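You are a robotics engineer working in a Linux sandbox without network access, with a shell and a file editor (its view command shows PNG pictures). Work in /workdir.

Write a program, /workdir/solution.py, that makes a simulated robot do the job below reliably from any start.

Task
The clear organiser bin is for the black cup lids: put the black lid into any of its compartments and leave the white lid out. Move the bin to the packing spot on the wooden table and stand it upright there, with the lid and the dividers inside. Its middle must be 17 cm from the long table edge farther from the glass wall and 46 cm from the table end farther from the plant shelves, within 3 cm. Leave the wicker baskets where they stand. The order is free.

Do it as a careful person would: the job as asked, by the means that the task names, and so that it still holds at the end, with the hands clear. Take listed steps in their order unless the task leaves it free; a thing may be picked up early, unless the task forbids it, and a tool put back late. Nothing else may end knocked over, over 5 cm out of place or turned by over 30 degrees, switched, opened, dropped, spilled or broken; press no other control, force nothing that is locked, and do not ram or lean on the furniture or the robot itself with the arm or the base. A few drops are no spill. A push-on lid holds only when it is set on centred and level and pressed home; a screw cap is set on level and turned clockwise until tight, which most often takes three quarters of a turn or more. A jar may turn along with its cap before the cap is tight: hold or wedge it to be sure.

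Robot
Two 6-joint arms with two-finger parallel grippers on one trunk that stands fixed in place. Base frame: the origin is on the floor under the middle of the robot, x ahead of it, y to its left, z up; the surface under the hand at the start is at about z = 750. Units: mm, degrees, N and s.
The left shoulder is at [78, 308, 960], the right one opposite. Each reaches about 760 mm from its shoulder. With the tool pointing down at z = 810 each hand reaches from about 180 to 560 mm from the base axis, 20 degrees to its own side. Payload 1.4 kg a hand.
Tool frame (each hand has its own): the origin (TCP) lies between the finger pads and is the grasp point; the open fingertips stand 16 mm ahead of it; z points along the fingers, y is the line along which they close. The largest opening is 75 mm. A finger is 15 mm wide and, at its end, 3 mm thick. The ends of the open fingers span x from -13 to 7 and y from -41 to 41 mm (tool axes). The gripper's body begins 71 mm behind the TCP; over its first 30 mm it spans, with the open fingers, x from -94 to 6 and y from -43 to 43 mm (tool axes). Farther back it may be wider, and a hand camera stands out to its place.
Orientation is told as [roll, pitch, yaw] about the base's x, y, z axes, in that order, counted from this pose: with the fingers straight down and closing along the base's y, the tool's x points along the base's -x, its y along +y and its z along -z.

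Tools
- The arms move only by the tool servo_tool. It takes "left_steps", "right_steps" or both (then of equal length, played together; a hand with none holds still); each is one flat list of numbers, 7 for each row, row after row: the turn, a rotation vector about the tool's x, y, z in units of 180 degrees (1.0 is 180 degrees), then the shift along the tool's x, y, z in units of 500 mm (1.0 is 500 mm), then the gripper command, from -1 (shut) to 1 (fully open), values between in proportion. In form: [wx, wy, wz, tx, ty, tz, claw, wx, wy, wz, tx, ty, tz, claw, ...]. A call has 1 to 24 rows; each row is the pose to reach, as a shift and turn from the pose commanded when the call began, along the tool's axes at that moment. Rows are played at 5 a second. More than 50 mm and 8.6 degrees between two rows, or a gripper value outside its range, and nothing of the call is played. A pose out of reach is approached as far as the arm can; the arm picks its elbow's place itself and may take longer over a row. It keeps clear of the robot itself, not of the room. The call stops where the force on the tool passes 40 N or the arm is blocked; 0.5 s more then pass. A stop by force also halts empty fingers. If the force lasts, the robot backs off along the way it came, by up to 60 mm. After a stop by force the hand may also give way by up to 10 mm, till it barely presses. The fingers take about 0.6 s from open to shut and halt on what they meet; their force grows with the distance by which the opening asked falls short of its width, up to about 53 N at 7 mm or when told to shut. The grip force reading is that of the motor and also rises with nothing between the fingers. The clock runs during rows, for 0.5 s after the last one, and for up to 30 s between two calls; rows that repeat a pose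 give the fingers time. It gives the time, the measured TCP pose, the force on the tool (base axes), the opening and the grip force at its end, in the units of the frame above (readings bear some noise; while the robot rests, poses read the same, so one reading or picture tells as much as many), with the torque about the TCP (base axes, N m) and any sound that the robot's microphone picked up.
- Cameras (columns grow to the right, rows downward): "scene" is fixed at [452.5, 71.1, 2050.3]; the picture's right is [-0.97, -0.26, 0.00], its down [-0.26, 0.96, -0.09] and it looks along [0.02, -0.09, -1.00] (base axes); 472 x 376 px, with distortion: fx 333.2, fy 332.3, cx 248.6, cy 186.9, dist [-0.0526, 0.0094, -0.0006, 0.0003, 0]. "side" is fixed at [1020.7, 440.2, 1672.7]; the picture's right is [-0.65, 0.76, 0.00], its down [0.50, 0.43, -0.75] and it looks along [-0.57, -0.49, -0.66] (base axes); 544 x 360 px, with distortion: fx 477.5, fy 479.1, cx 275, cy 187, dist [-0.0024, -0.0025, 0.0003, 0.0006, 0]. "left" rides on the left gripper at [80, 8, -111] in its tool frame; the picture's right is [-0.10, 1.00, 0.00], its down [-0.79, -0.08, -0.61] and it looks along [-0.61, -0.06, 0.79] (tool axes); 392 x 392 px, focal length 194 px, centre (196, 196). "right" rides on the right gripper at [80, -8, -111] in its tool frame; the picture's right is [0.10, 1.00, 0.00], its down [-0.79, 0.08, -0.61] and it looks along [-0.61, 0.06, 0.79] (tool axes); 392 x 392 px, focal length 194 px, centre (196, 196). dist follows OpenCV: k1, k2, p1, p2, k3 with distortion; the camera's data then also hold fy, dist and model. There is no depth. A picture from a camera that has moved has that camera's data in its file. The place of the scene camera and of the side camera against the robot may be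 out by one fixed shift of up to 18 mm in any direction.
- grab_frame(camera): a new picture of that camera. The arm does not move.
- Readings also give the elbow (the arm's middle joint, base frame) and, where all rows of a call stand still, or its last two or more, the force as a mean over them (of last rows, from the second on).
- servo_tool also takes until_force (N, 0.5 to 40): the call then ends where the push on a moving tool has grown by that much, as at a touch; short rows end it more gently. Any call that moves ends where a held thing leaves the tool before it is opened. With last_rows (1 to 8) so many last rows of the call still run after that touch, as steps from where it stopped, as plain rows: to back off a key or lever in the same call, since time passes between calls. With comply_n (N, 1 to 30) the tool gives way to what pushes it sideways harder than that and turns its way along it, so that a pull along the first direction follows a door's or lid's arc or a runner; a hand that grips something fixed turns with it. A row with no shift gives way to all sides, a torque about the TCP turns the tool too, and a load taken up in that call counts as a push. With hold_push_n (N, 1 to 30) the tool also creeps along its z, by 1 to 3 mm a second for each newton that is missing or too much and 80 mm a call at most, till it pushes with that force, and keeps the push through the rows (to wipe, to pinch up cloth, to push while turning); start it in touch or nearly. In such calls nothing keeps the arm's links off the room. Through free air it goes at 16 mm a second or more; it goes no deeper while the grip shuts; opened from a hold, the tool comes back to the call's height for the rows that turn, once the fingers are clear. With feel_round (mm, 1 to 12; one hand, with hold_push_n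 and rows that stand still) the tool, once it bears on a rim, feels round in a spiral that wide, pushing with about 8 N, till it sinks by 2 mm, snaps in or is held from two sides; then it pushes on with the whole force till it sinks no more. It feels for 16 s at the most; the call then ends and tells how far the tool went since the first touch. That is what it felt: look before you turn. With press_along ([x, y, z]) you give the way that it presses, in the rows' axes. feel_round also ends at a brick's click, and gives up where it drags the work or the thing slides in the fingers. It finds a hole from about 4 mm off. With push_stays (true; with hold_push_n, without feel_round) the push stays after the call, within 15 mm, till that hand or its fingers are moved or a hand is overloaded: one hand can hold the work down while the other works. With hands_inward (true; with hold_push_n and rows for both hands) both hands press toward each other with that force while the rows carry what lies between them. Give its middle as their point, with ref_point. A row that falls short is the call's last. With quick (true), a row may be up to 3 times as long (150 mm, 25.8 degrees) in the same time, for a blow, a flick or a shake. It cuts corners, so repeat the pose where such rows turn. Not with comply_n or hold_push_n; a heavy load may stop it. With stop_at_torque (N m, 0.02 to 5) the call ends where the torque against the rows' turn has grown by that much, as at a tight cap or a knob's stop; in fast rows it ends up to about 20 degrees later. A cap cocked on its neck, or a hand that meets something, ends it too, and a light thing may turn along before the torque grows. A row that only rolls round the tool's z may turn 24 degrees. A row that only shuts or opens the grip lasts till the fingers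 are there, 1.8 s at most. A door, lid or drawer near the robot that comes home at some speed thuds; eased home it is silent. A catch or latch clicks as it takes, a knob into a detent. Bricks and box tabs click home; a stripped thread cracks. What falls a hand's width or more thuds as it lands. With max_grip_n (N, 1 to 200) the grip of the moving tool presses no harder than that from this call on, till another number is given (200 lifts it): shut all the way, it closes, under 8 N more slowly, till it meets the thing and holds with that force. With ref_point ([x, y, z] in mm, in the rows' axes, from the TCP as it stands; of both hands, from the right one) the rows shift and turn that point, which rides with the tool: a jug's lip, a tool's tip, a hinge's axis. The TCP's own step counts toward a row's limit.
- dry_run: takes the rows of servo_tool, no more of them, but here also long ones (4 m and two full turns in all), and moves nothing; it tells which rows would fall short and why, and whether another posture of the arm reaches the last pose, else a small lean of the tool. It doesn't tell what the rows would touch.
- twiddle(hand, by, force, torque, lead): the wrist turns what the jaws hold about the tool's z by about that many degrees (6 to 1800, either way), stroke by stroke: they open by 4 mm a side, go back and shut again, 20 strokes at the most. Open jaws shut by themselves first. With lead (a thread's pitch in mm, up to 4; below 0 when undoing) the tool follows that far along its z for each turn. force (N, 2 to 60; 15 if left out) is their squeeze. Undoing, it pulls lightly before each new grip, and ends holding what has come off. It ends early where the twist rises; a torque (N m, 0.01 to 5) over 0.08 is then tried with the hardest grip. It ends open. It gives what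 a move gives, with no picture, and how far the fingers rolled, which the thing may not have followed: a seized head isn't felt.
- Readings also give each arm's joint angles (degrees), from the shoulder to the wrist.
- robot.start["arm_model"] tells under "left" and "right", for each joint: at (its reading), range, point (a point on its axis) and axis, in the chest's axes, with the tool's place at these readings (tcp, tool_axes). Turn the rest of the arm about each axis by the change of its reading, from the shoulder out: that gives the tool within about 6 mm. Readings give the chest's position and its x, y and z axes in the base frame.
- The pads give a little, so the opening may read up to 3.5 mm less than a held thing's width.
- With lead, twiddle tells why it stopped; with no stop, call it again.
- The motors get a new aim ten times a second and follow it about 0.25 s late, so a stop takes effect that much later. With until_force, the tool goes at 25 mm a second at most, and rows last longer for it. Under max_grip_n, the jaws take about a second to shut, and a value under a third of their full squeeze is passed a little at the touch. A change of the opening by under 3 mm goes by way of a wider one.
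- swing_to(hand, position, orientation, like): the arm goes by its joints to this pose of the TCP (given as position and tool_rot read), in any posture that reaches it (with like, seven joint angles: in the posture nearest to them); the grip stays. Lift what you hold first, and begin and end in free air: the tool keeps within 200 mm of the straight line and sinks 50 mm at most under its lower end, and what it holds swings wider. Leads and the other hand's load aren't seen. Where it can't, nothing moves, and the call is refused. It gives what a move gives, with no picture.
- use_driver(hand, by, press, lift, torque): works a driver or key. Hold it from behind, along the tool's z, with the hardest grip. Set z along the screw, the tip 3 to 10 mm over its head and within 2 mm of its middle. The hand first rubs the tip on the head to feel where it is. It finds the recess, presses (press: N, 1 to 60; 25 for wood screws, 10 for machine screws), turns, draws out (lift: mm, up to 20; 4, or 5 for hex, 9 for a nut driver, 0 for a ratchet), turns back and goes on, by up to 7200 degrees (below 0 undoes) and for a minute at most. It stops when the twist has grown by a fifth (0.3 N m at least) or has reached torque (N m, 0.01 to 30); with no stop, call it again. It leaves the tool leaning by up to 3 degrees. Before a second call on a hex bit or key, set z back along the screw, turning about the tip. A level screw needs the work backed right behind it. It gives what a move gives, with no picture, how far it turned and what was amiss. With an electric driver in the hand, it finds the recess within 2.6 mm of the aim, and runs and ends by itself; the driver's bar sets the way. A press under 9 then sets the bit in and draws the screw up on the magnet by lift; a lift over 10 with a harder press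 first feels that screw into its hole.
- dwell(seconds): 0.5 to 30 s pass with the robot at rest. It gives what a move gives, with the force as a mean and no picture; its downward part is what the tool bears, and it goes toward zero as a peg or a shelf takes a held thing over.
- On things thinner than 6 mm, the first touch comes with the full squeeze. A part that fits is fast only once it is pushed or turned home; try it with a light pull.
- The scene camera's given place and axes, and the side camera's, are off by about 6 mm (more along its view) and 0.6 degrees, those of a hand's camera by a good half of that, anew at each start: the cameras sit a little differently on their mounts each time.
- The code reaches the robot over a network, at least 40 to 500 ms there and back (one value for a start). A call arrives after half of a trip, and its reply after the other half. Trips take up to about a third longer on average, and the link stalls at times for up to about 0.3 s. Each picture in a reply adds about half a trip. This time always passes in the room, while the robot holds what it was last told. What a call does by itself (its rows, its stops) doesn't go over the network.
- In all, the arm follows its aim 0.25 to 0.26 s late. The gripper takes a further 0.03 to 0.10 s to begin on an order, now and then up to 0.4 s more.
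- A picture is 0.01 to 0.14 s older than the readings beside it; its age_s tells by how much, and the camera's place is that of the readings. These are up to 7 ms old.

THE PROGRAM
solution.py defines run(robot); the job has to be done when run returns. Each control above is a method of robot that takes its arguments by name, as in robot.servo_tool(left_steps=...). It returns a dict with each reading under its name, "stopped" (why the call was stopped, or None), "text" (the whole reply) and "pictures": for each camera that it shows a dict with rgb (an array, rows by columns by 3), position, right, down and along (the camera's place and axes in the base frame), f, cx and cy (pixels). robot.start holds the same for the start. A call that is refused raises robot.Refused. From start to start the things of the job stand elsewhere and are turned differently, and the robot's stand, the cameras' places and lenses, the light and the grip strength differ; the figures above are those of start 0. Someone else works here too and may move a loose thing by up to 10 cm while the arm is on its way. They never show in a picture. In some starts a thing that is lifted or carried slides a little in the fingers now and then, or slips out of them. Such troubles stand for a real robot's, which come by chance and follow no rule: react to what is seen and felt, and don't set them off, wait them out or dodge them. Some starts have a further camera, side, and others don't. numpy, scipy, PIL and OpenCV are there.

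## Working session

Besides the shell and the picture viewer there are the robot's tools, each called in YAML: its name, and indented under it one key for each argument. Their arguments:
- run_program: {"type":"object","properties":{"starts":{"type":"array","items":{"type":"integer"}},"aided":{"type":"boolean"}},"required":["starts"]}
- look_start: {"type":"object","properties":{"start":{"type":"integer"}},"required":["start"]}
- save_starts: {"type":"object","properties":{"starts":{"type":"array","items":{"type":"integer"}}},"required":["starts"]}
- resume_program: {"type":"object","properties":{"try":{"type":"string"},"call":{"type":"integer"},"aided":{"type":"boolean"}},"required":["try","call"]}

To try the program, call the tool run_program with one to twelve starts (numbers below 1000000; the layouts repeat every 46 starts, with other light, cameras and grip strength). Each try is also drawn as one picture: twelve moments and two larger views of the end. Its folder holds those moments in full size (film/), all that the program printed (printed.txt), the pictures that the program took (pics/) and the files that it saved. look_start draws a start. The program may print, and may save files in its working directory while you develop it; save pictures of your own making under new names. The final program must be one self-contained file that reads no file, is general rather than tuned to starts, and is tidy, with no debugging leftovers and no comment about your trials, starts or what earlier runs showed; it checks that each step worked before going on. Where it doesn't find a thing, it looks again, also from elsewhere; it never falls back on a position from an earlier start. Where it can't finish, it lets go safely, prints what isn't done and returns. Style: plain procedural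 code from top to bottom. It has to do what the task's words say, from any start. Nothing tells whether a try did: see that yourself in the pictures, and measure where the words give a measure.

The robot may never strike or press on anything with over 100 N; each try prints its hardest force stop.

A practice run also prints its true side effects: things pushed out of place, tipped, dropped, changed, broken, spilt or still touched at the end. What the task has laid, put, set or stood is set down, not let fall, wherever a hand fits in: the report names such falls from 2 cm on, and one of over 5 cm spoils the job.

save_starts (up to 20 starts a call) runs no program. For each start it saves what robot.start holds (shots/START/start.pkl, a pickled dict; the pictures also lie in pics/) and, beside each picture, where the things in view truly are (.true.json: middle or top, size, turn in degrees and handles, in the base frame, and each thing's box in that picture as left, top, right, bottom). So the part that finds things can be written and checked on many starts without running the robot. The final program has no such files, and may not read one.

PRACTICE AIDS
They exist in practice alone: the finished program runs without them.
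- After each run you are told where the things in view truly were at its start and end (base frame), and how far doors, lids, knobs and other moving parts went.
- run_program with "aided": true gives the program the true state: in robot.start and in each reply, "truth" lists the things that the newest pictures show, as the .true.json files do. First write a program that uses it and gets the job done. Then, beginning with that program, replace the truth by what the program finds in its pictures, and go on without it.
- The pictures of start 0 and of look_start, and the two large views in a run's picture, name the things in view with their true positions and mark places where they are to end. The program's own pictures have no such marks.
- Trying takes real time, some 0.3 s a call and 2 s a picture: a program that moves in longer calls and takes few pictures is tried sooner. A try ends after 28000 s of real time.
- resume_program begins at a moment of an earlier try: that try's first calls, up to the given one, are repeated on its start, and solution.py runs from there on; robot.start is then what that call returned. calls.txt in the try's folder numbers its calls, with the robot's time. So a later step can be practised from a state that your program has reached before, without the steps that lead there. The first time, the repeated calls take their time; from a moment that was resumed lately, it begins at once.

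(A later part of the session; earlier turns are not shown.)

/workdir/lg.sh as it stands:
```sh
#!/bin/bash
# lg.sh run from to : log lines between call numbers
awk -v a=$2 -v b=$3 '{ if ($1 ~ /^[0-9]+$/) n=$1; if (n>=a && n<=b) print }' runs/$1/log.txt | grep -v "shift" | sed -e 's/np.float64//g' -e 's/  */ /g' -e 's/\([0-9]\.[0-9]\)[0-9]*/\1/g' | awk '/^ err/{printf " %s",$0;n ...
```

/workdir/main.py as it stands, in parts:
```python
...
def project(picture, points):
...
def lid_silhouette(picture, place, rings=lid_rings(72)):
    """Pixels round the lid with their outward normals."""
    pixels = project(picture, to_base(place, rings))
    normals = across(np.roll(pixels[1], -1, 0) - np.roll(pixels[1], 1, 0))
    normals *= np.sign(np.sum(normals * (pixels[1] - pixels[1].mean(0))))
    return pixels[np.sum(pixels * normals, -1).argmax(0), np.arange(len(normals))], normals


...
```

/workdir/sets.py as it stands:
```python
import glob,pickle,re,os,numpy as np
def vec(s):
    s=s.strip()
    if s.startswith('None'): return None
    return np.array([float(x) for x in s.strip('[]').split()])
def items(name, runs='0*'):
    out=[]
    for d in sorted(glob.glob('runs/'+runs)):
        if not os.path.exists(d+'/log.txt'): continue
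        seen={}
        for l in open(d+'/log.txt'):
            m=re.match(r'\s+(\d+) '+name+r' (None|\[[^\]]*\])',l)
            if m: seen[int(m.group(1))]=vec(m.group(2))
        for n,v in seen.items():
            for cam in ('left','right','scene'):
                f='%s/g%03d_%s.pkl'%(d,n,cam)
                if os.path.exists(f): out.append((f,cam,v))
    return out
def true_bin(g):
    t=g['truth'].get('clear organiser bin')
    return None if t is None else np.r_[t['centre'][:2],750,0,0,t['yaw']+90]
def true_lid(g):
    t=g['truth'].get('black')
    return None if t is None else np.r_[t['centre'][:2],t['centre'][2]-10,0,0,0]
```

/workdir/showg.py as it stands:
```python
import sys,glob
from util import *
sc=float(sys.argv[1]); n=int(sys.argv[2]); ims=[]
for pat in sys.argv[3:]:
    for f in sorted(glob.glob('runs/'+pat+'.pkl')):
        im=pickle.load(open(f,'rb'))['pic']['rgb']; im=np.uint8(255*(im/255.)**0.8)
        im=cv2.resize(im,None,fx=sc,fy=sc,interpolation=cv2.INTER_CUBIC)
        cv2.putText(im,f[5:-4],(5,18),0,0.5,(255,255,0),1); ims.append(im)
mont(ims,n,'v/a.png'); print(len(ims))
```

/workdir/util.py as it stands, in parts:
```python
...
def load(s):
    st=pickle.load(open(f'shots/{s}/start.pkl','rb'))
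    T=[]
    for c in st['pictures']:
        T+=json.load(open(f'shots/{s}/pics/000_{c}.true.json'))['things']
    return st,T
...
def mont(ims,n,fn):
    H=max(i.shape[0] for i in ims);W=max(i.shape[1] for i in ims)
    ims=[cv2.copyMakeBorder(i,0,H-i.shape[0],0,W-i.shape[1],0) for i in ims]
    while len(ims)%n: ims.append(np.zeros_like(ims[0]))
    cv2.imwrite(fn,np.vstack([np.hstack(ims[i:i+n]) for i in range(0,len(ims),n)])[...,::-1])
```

```bash
cd /workdir && for s in 4 5; do echo "=== $s"; ./lg.sh 025_start$s 2 60 | cut -c1-175 | grep -v "TRUE \(clear\|large\)"; done
```

```text
=== 4

 2 2s move left 5 p [398.2, 297.7, 999.7] F [-3.6, -1.6, -3.1] open 75.3 0.1 q [ 0 26 69 86 90 0]   err [-1.1 0.5 -0.3] [0. 0.3 0.1]
 4 6s swing left 14 p [491.0, 270.1, 988.5] F [4.8, -0.4, 1.5] open 75.3 0.1 q [ 12 11 97 43 96 -79]   err [ 1. 0.1 -3.1] [-0.2 0.8 0.2]
 5 find_lid [566. 282. 825. 0. 0. 0.]
 5 fit_lid [565.5 281.1 826.4 1.2 3. 0. ]
 5 find_cover_edge ((28.0), (2.0))
 7 10s swing left 5 p [586.0, 282.7, 894.1] F [-8.2, 2.2, 0.2] open 0.4 41.2 q [ 9 34 88 27 96 -82]   err [-4.3 0.3 1.7] [-0.2 0.6 -0.2]
 TRUE black [650.0, 323.0, 863.0] yaw -91.0 tilt 0 [853.0, 872.0]
 8 fit_lid None
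setback the lid is not where it was
 10 14s move left 5 p [588.7, 282.5, 993.6] F [-3.9, -0.2, -3.8] open 0.4 41.2 q [ 9 32 68 50 96 -82]   err [ 2.7 -0.2 -6.4] [-0. 0.6 0. ]
 12 16s swing left 3 p [573.5, 320.9, 986.3] F [7.3, 0.0, 2.1] open 74.8 0.0 q [ 3 28 75 47 92 -87]   err [ 3.5 -2.1 -5.3] [0.4 0.5 0.5]
 13 find_lid [646. 330. 825. 0. 0. 0.]
 13 fit_lid [645.4 329.4 824.5 0.9 2.1 0. ]
 13 find_cover_edge ((115.0), (1.0))
 15 20s swing left 5 p [668.6, 326.2, 893.9] F [1.7, 0.8, 1.5] open 0.2 41.6 q [ 2 52 57 38 92 -88]   err [-0.5 -4.5 3.1] [-0.1 0.2 -0.1]
 16 fit_lid [653.3 325.9 837.2 1.2 3. 1. ]
 17 23s move left 5 p [699.0, 327.3, 867.4] F [-0.3, -0.5, 0.9] open 0.2 41.9 q [ 2 69 31 50 93 -88]   err [-3.5 -0.7 -5.4] [-0. 1.4 -0.2]
 18 fit_lid None
setback the lid is not where it was
 20 26s move left 6 p [695.6, 327.3, 987.3] F [9.8, -0.2, 0.7] open 0.2 41.6 q [ 2 60 26 56 94 -88]   err [ -3.4 0. -12.7] [0.3 2. 0. ]
 22 29s swing left 5 p [570.9, 325.7, 999.6] F [-8.7, 1.4, -4.1] open 75.1 0.1 q [ 3 26 77 46 92 -88]   err [0.9 2.7 8. ] [ 0.3 -1.4 0.3]
 TRUE black [648.0, 323.0, 863.0] yaw -91.0 tilt 0 [853.0, 872.0]
 23 find_lid [786. 298. 885. 0. 0. 0.]
 23 fit_lid [720.3 323.3 921. 1.2 -3.1 -0. ]
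 23 find_cover_edge ((86.0), (-2.2e-07))
 25 33s swing left 6 p [743.0, 322.4, 992.3] F [6.4, -0.2, 1.4] open 0.0 41.1 q [ 2 52 54 16 92 -90]   err [-1.5 -1.6 6.6] [-0.2 -0.3 -0.3]
 26 fit_lid None
setback the lid is not where it was
 28 37s swing left 6 p [572.8, 326.2, 989.9] F [10.0, 0.0, 1.9] open 74.9 0.0 q [ 2 27 76 47 92 -88]   err [ 4.8 3.2 -1.7] [ 0.5 -0.2 -0.2]
 29 find_lid [642. 330. 825. 0. 0. 0.]
 29 fit_lid [641.9 327.8 824.2 1.2 1.9 0. ]
 29 find_cover_edge ((112.0), (1.0))
 31 40s swing left 5 p [665.6, 326.7, 899.5] F [-7.1, -0.5, 0.3] open 0.0 41.6 q [ 2 51 59 37 92 -88]   err [ 0.2 -2. 8.9] [-0.3 -0.1 -0.3]
 32 fit_lid [650. 326.3 837.3 1.5 3. 1. ]
 33 44s move left 5 p [695.9, 327.8, 865.6] F [-7.4, -0.6, -0.2] open 0.0 41.7 q [ 2 67 34 48 93 -88]   err [-3.3 -0.3 -7.3] [-0. 1.5 -0. ]
 34 fit_lid [638.1 329.6 836.9 1.4 3.1 1. ]
 35 46s move left 3 p [707.9, 328.8, 895.1] F [4.8, -1.8, 2.2] open 0.0 40.8 q [ 2 58 49 33 93 -89]   err [21.4 -3.1 38.6] [ 0.1 -7.3 -0.4]
 TRUE black [639.0, 325.0, 863.0] yaw -92.0 tilt 0 [853.0, 873.0]
 36 fit_lid None
setback the lid is not where it was
 38 49s move left 6 p [705.2, 329.9, 985.7] F [1.8, 0.6, -1.8] open 0.0 41.3 q [ 2 48 54 31 94 -89]   err [ -2.7 1.1 -14.3] [-0. 1.6 -0. ]

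=== 5

 2 2s move left 5 p [392.8, 298.9, 999.2] F [-0.6, 0.4, -1.5] open 74.9 0.1 q [ 0 25 70 86 90 0]   err [-0.9 -0.9 -0.8] [-0. -0. -0.1]
 4 6s swing left 14 p [539.3, 170.8, 996.0] F [3.1, -1.7, 2.8] open 74.9 0.0 q [ 24 28 73 51 101 -69]   err [-0.7 0.8 4.4] [-0.6 -0.3 0.2]
 5 find_lid [616. 182. 825. 0. 0. 0.]
 5 fit_lid [617.2 180.1 828.1 0.6 3. 0. ]
 5 find_cover_edge ((29.0), (2.0))
 7 10s swing left 5 p [636.6, 180.0, 896.7] F [-11.9, 4.2, -0.3] open 0.1 38.2 q [ 19 53 54 43 101 -72]   err [-5.3 -2.1 2.7] [0. 0.6 0. ]
 TRUE black [707.0, 189.0, 863.0] yaw -88.0 tilt 0 [853.0, 872.0]
 8 fit_lid None
setback the lid is not where it was
 10 14s move left 5 p [635.4, 179.9, 990.0] F [-7.6, 3.3, -3.9] open 0.1 38.3 q [ 19 44 55 44 102 -73]   err [ -1.2 -0.1 -10. ] [ 0.3 1.4 -0.2]
 12 16s swing left 3 p [625.8, 188.0, 992.9] F [-3.5, 0.5, 0.2] open 75.0 0.0 q [ 18 56 27 69 99 -74]   err [-1.2 -1. 1.3] [0.2 0.1 0.2]
 13 find_lid [680. 206. 780. 0. 0. 0.]
 13 fit_lid [679.1 206.7 783.9 0.7 2.1 0. ]
 13 find_cover_edge ((124.0), (1.0))
 15 20s swing left 6 p [705.8, 199.2, 884.2] F [-6.7, 1.9, 0.5] open 0.0 0.0 q [ 15 60 52 25 101 -78] stopped in row 6 (left hand): the force on the tool passed its limit at 4
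setback the left hand stopped: stopped in row 6 (left hand): the force on the tool passed its limit at 40 N (the readings are from after the stop); the commanded pose is now t
 17 23s move left 5 p [705.1, 199.9, 993.2] F [7.9, -2.6, -1.0] open 0.0 0.0 q [ 16 49 54 24 102 -79]   err [-0.7 0.7 -6.8] [-0.2 0.6 0. ]
 19 25s swing left 5 p [625.6, 193.6, 990.1] F [-7.5, 3.2, -2.6] open 74.8 0.1 q [ 17 54 30 68 99 -75]   err [-1.4 4.6 -1.5] [0.4 0.4 0.3]
 TRUE black [758.0, 194.0, 863.0] yaw -93.0 tilt 0 [853.0, 872.0]
 20 find_lid [748. 206. 795. 0. 0. 0.]
 20 fit_lid [749.7 204. 793.6 0.6 1.6 0. ]
 20 find_cover_edge ((178.0), (1.0))
setback the left hand cannot reach behind the lid
 22 29s swing left 3 p [649.2, 192.0, 985.3] F [6.7, -1.4, 1.0] open 74.8 0.0 q [ 17 45 54 42 100 -76]   err [ 0.5 -2. 2.1] [-0.9 -0.6 -0.1]
 23 find_lid [776. 202. 885. 0. 0. 0.]
 23 fit_lid [786.9 195.3 874.7 -0.3 0.7 0. ]
 23 find_cover_edge ((171.0), (1.0))
setback the left hand cannot reach behind the lid
```

```bash
cd /workdir && for s in 12 14; do echo "=== $s"; n=$(grep -n "choose_grip" runs/025_start$s/log.txt | head -1 | awk '{print $2}'); ./lg.sh 025_start$s $n 60 | cut -c1-175 ; done;  python showg.py 0.8 6 '025_start12/g04*left' '025_start12/g05*left' '025_start14/g03*left' '025_start14/g04*left' '025_start7/g03*left' '025_start7/g04*left'
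```

```text
=== 12

 34 choose_grip namespace(azimuth=0, pitch=20, inset=(23.0))
 35 36s swing left 7 p [439.0, 243.6, 933.4] F [3.3, -0.3, -0.5] open 74.8 0.1 q [ 24 0 155 -40 111 -81]   err [ 2.2 -0.8 -1.6] [-0.3 0.7 -0.1]
 36 fit_lid [514.9 245. 839.2 1.9 3.6 -1. ]
 37 38s move left 3 p [447.3, 245.9, 884.8] F [0.6, -1.4, 3.6] open 74.8 0.0 q [ 23 16 156 -56 111 -83]   err [0.1 2.1 0.8] [0.1 0. 0.1]
 38 fit_lid [514.4 246.8 842.1 1.6 2.8 -1. ]
 39 40s move left 5 p [478.6, 246.4, 875.8] F [-0.7, -0.7, 3.5] open 74.8 0.0 q [ 20 22 150 -58 108 -84]   err [2. 0.8 0.6] [-0.1 0.2 -0.1]
 40 fit_lid [527.7 240.7 840. 1.7 4.5 -1. ]
 41 42s move left 8 p [506.0, 240.1, 872.2] F [-4.6, 0.2, 2.3] open 74.8 0.1 q [ 19 26 142 -52 107 -84]   err [1.3 0.8 3.3] [-0. -0.3 0.1]
 TRUE black [516.0, 244.0, 863.0] yaw -82.0 tilt 0 [853.0, 872.0]
 TRUE large basket lid [609.0, 300.0, 849.0] yaw -89.0 tilt 0 [845.0, 853.0]
 TRUE large lidded basket [609.0, 300.0, 797.0] yaw -89.0 tilt 0 [750.0, 845.0]
 42 fit_lid [535.4 240.8 841.3 1.7 4.7 -1. ]
 43 47s pinch_lid left 10 p [510.9, 239.2, 880.4] F [0.7, 0.6, -2.8] open 28.4 0.1 q [ 19 24 141 -48 107 -84] 
 TRUE black [535.0, 244.0, 875.0] yaw -82.0 tilt 15 [853.0, 896.0]
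 TRUE large basket lid [617.0, 301.0, 849.0] yaw -88.0 tilt 0 [845.0, 853.0]
 TRUE large lidded basket [615.0, 300.0, 797.0] yaw -88.0 tilt 0 [750.0, 845.0]
 45 50s pinch_lid left 10 p [549.9, 238.6, 917.6] F [-9.7, 1.6, -1.7] open 28.4 0.1 q [ 15 28 91 33 98 -78] 
 TRUE black [562.0, 245.0, 896.0] yaw -76.0 tilt 53 [853.0, 939.0]
 47 51s move left 6 p [558.7, 237.7, 900.1] F [-8.5, 1.2, 0.3] open 28.4 0.0 q [ 15 31 90 31 98 -79]   err [-1.2 -0. 1.5] [-0.1 0.2 0.3]
 TRUE black [563.0, 246.0, 895.0] yaw -80.0 tilt 49 [853.0, 936.0]
 49 54s set_fingers left 4 p [565.7, 237.2, 904.9] F [-2.3, 1.4, 0.6] open 16.1 27.7 q [ 15 31 90 29 98 -79] 
 TRUE black [565.0, 243.0, 899.0] yaw -83.0 tilt 60 [849.0, 949.0]
 51 56s move left 5 p [566.0, 236.4, 944.4] F [-5.3, 1.2, -3.3] open 0.0 14.2 q [ 15 29 83 38 98 -79]   err [ 0.3 -0.8 -0.5] [ 0.2 0.3 -0.1]
 TRUE black [569.0, 231.0, 863.0] yaw -102.0 tilt 180 [853.0, 873.0]
 53 56s move left 4 p [566.5, 239.0, 945.2] F [-1.9, 0.3, -0.3] open 0.0 14.4 q [ 14 29 83 38 98 -79] stopped in row 1 (left hand): the held thing left the tool; the commanded
SEQ [0.0, -1]

=== 14

 22 choose_grip namespace(azimuth=0, pitch=20, inset=(25.0))
 23 26s swing left 7 p [494.3, 158.9, 953.0] F [3.2, -2.3, 0.2] open 74.9 0.0 q [ 34 15 132 -33 124 -73]   err [ 2. 0.9 -2.6] [-0.1 0.5 -0. ]
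 24 fit_lid [559.1 163.9 864.6 -4.3 -1.6 3. ]
 25 29s move left 3 p [485.2, 162.4, 907.8] F [0.4, -0.3, 4.2] open 74.9 0.0 q [ 34 23 138 -49 124 -72]   err [-0.6 0.2 3.8] [-0.1 -0.2 -0.1]
 26 fit_lid [556. 167.7 865.7 -4.6 -2.1 3. ]
 27 31s move left 5 p [514.0, 165.9, 899.2] F [-5.3, 2.2, 3.0] open 74.9 0.1 q [ 31 28 133 -50 121 -74]   err [ 0.4 -1.1 2.9] [-0.3 -0.2 -0.1]
 28 fit_lid [557.3 172. 865.1 -4.8 -2.3 3. ]
 29 33s move left 5 p [529.0, 172.0, 892.8] F [-4.5, 1.7, 1.5] open 74.9 0.1 q [ 29 31 131 -51 119 -75]   err [-0.1 0.1 0.8] [ 0. -0.2 0. ]
 30 fit_lid [557.5 172.9 865.3 -4.8 -2.7 3. ]
 31 38s pinch_lid left 10 p [522.5, 174.0, 897.9] F [1.5, -0.2, -3.5] open 27.9 0.0 q [ 30 29 132 -50 119 -75] 
 TRUE black [567.0, 176.0, 873.0] yaw -92.0 tilt 13 [853.0, 893.0]
 33 41s pinch_lid left 10 p [560.7, 178.1, 950.9] F [-7.0, 1.6, -1.2] open 27.9 0.1 q [ 22 27 88 28 101 -67] 
 TRUE black [592.0, 176.0, 896.0] yaw -95.0 tilt 54 [853.0, 939.0]
 35 43s move left 7 p [572.7, 177.1, 927.3] F [-5.7, 1.9, -0.7] open 27.9 0.1 q [ 21 31 86 26 100 -68]   err [-0.5 -1. 0.5] [-0. -0.1 -0.1]
 TRUE black [600.0, 175.0, 891.0] yaw -89.0 tilt 42 [853.0, 929.0]
 37 45s set_fingers left 4 p [580.5, 176.1, 935.2] F [0.3, -0.5, 1.0] open 18.0 28.4 q [ 21 31 86 25 101 -68] 
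 TRUE black [604.0, 175.0, 896.0] yaw -87.0 tilt 54 [853.0, 940.0]
 39 47s move left 5 p [578.5, 176.9, 970.5] F [-2.8, 1.0, -3.3] open 18.4 0.1 q [ 21 30 80 33 101 -68]   err [-2. 0.8 -4.7] [ 0.2 0.5 -0. ]
 TRUE black [634.0, 175.0, 882.0] yaw -97.0 tilt 149 [841.0, 923.0]
 41 49s move left 5 p [578.6, 179.4, 972.6] F [2.6, -0.4, -0.2] open 0.2 6.3 q [ 21 29 80 33 100 -68] stopped in row 1 (left hand): the held thing left the tool; the commanded
 TRUE black [640.0, 187.0, 863.0] yaw -61.0 tilt 180 [853.0, 872.0]
SEQ [18.4, -1]

21
```

View /workdir/v/a.png

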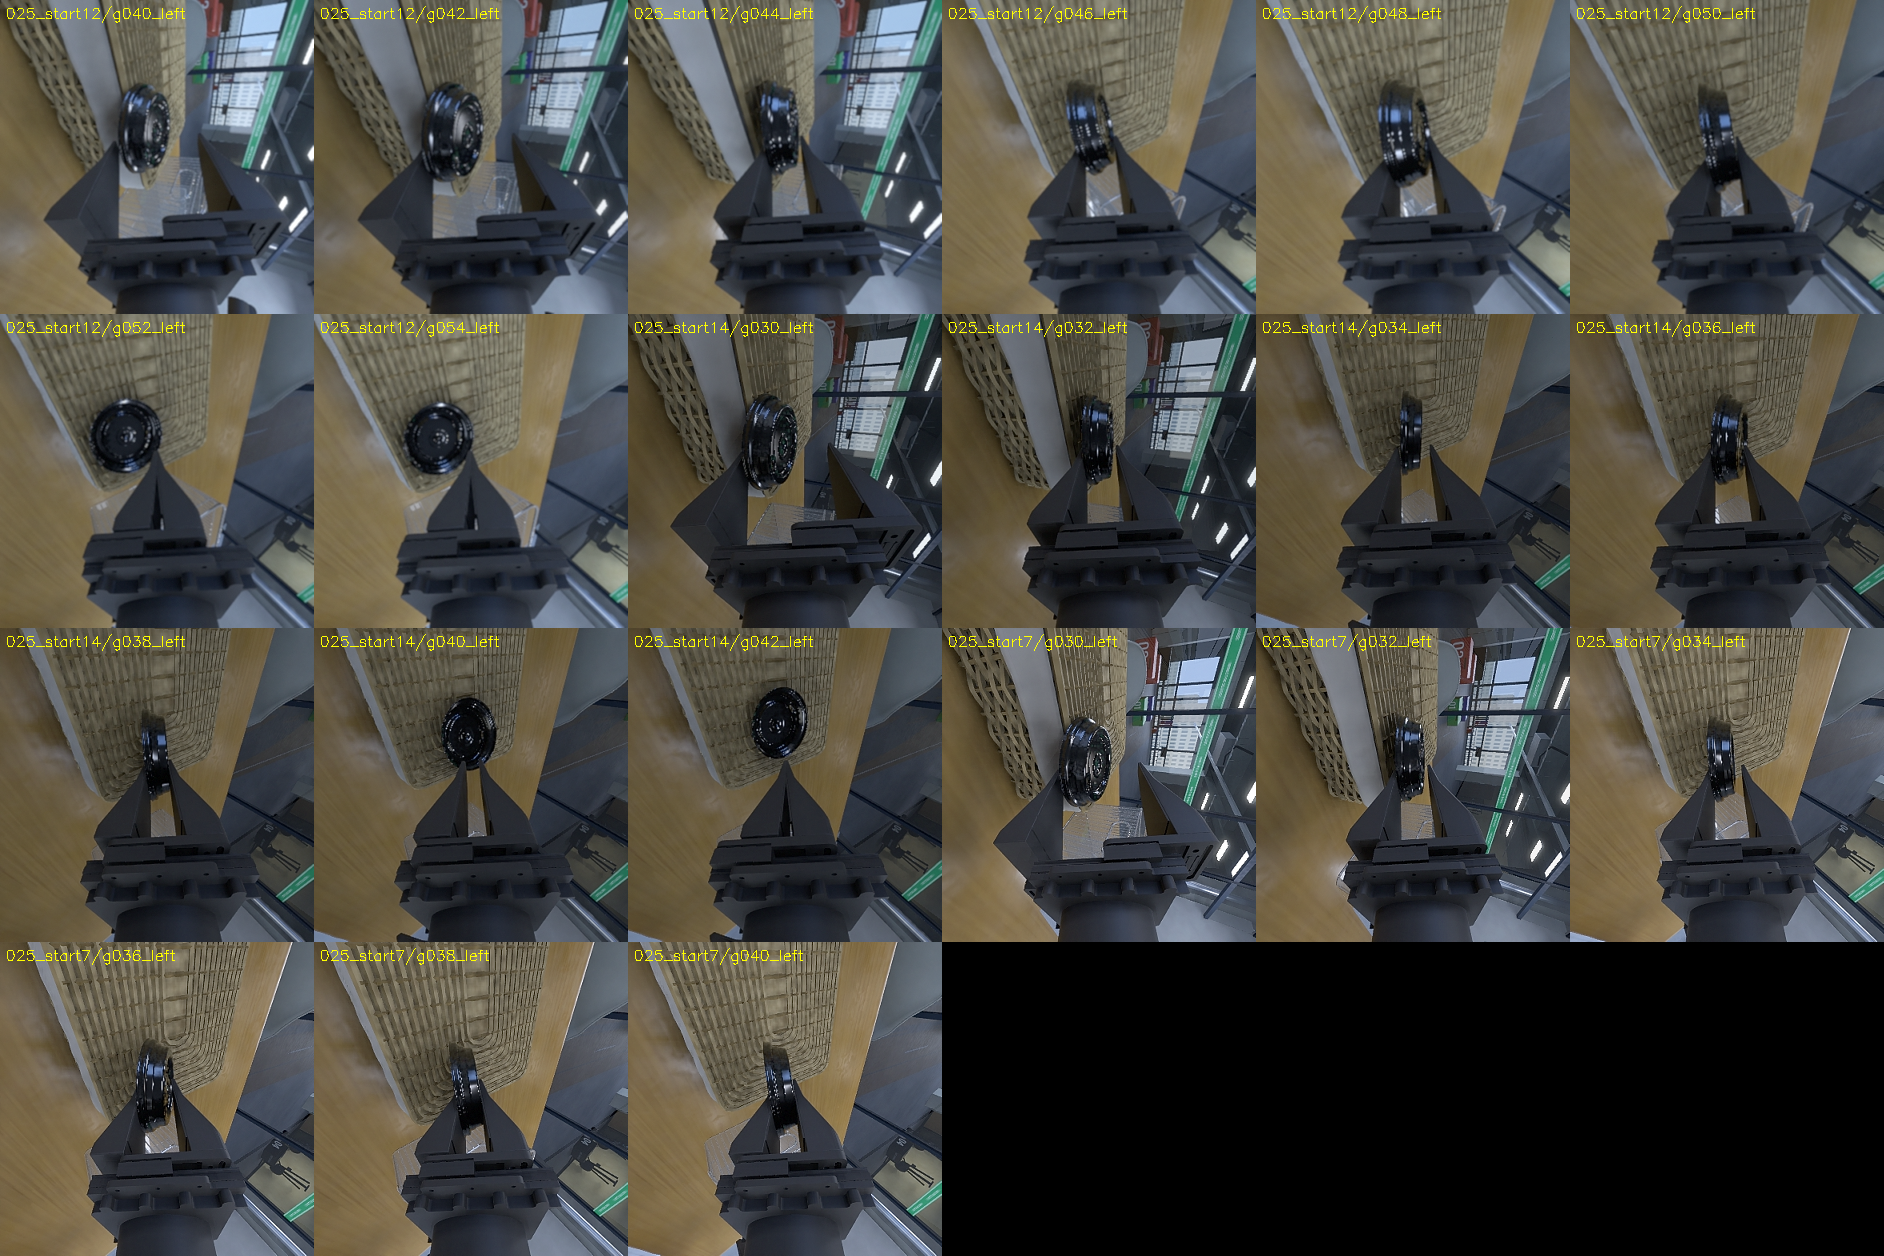

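```bash
cd /workdir && cat > t60.py <<'E'
import sys,pickle,glob
from sets import *
exec(open('main.py').read())
from util import mont
ims=[]
want=sys.argv[1:]
for w in want:
    r,n=w.split('/')
    for f,cam,v in items('fit_lid',r):
        if 'g%03d'%int(n) not in f: continue
        g=pickle.load(open(f,'rb')); p=g['pic']; t=true_lid(g)
        im=cv2.resize(np.uint8(255*(p['rgb']/255.)**0.7),None,fx=4,fy=4,interpolation=cv2.INTER_CUBIC)
        if v is not None:
            for q in lid_silhouette(p,v)[0]: cv2.circle(im,tuple(np.int32(q*4+1.5)),2,(0,255,0),-1)
        c=np.int32(project(p,t[:3] if v is None else v[:3])*4); c=np.clip(c,300,1568-300)
        im=im[c[1]-300:c[1]+300,c[0]-300:c[0]+300].copy()
        cv2.putText(im,w+' '+str(None if v is None else v.round()[:5])+str(t[:3]),(5,18),0,0.5,(255,255,0),1); ims.append(im)
mont(ims,3,'v/a.png')
E
python t60.py 025_start5/13 025_start5/20 025_start4/18 025_start4/23 025_start12/38 025_start12/40
```

```text
(no output)
```

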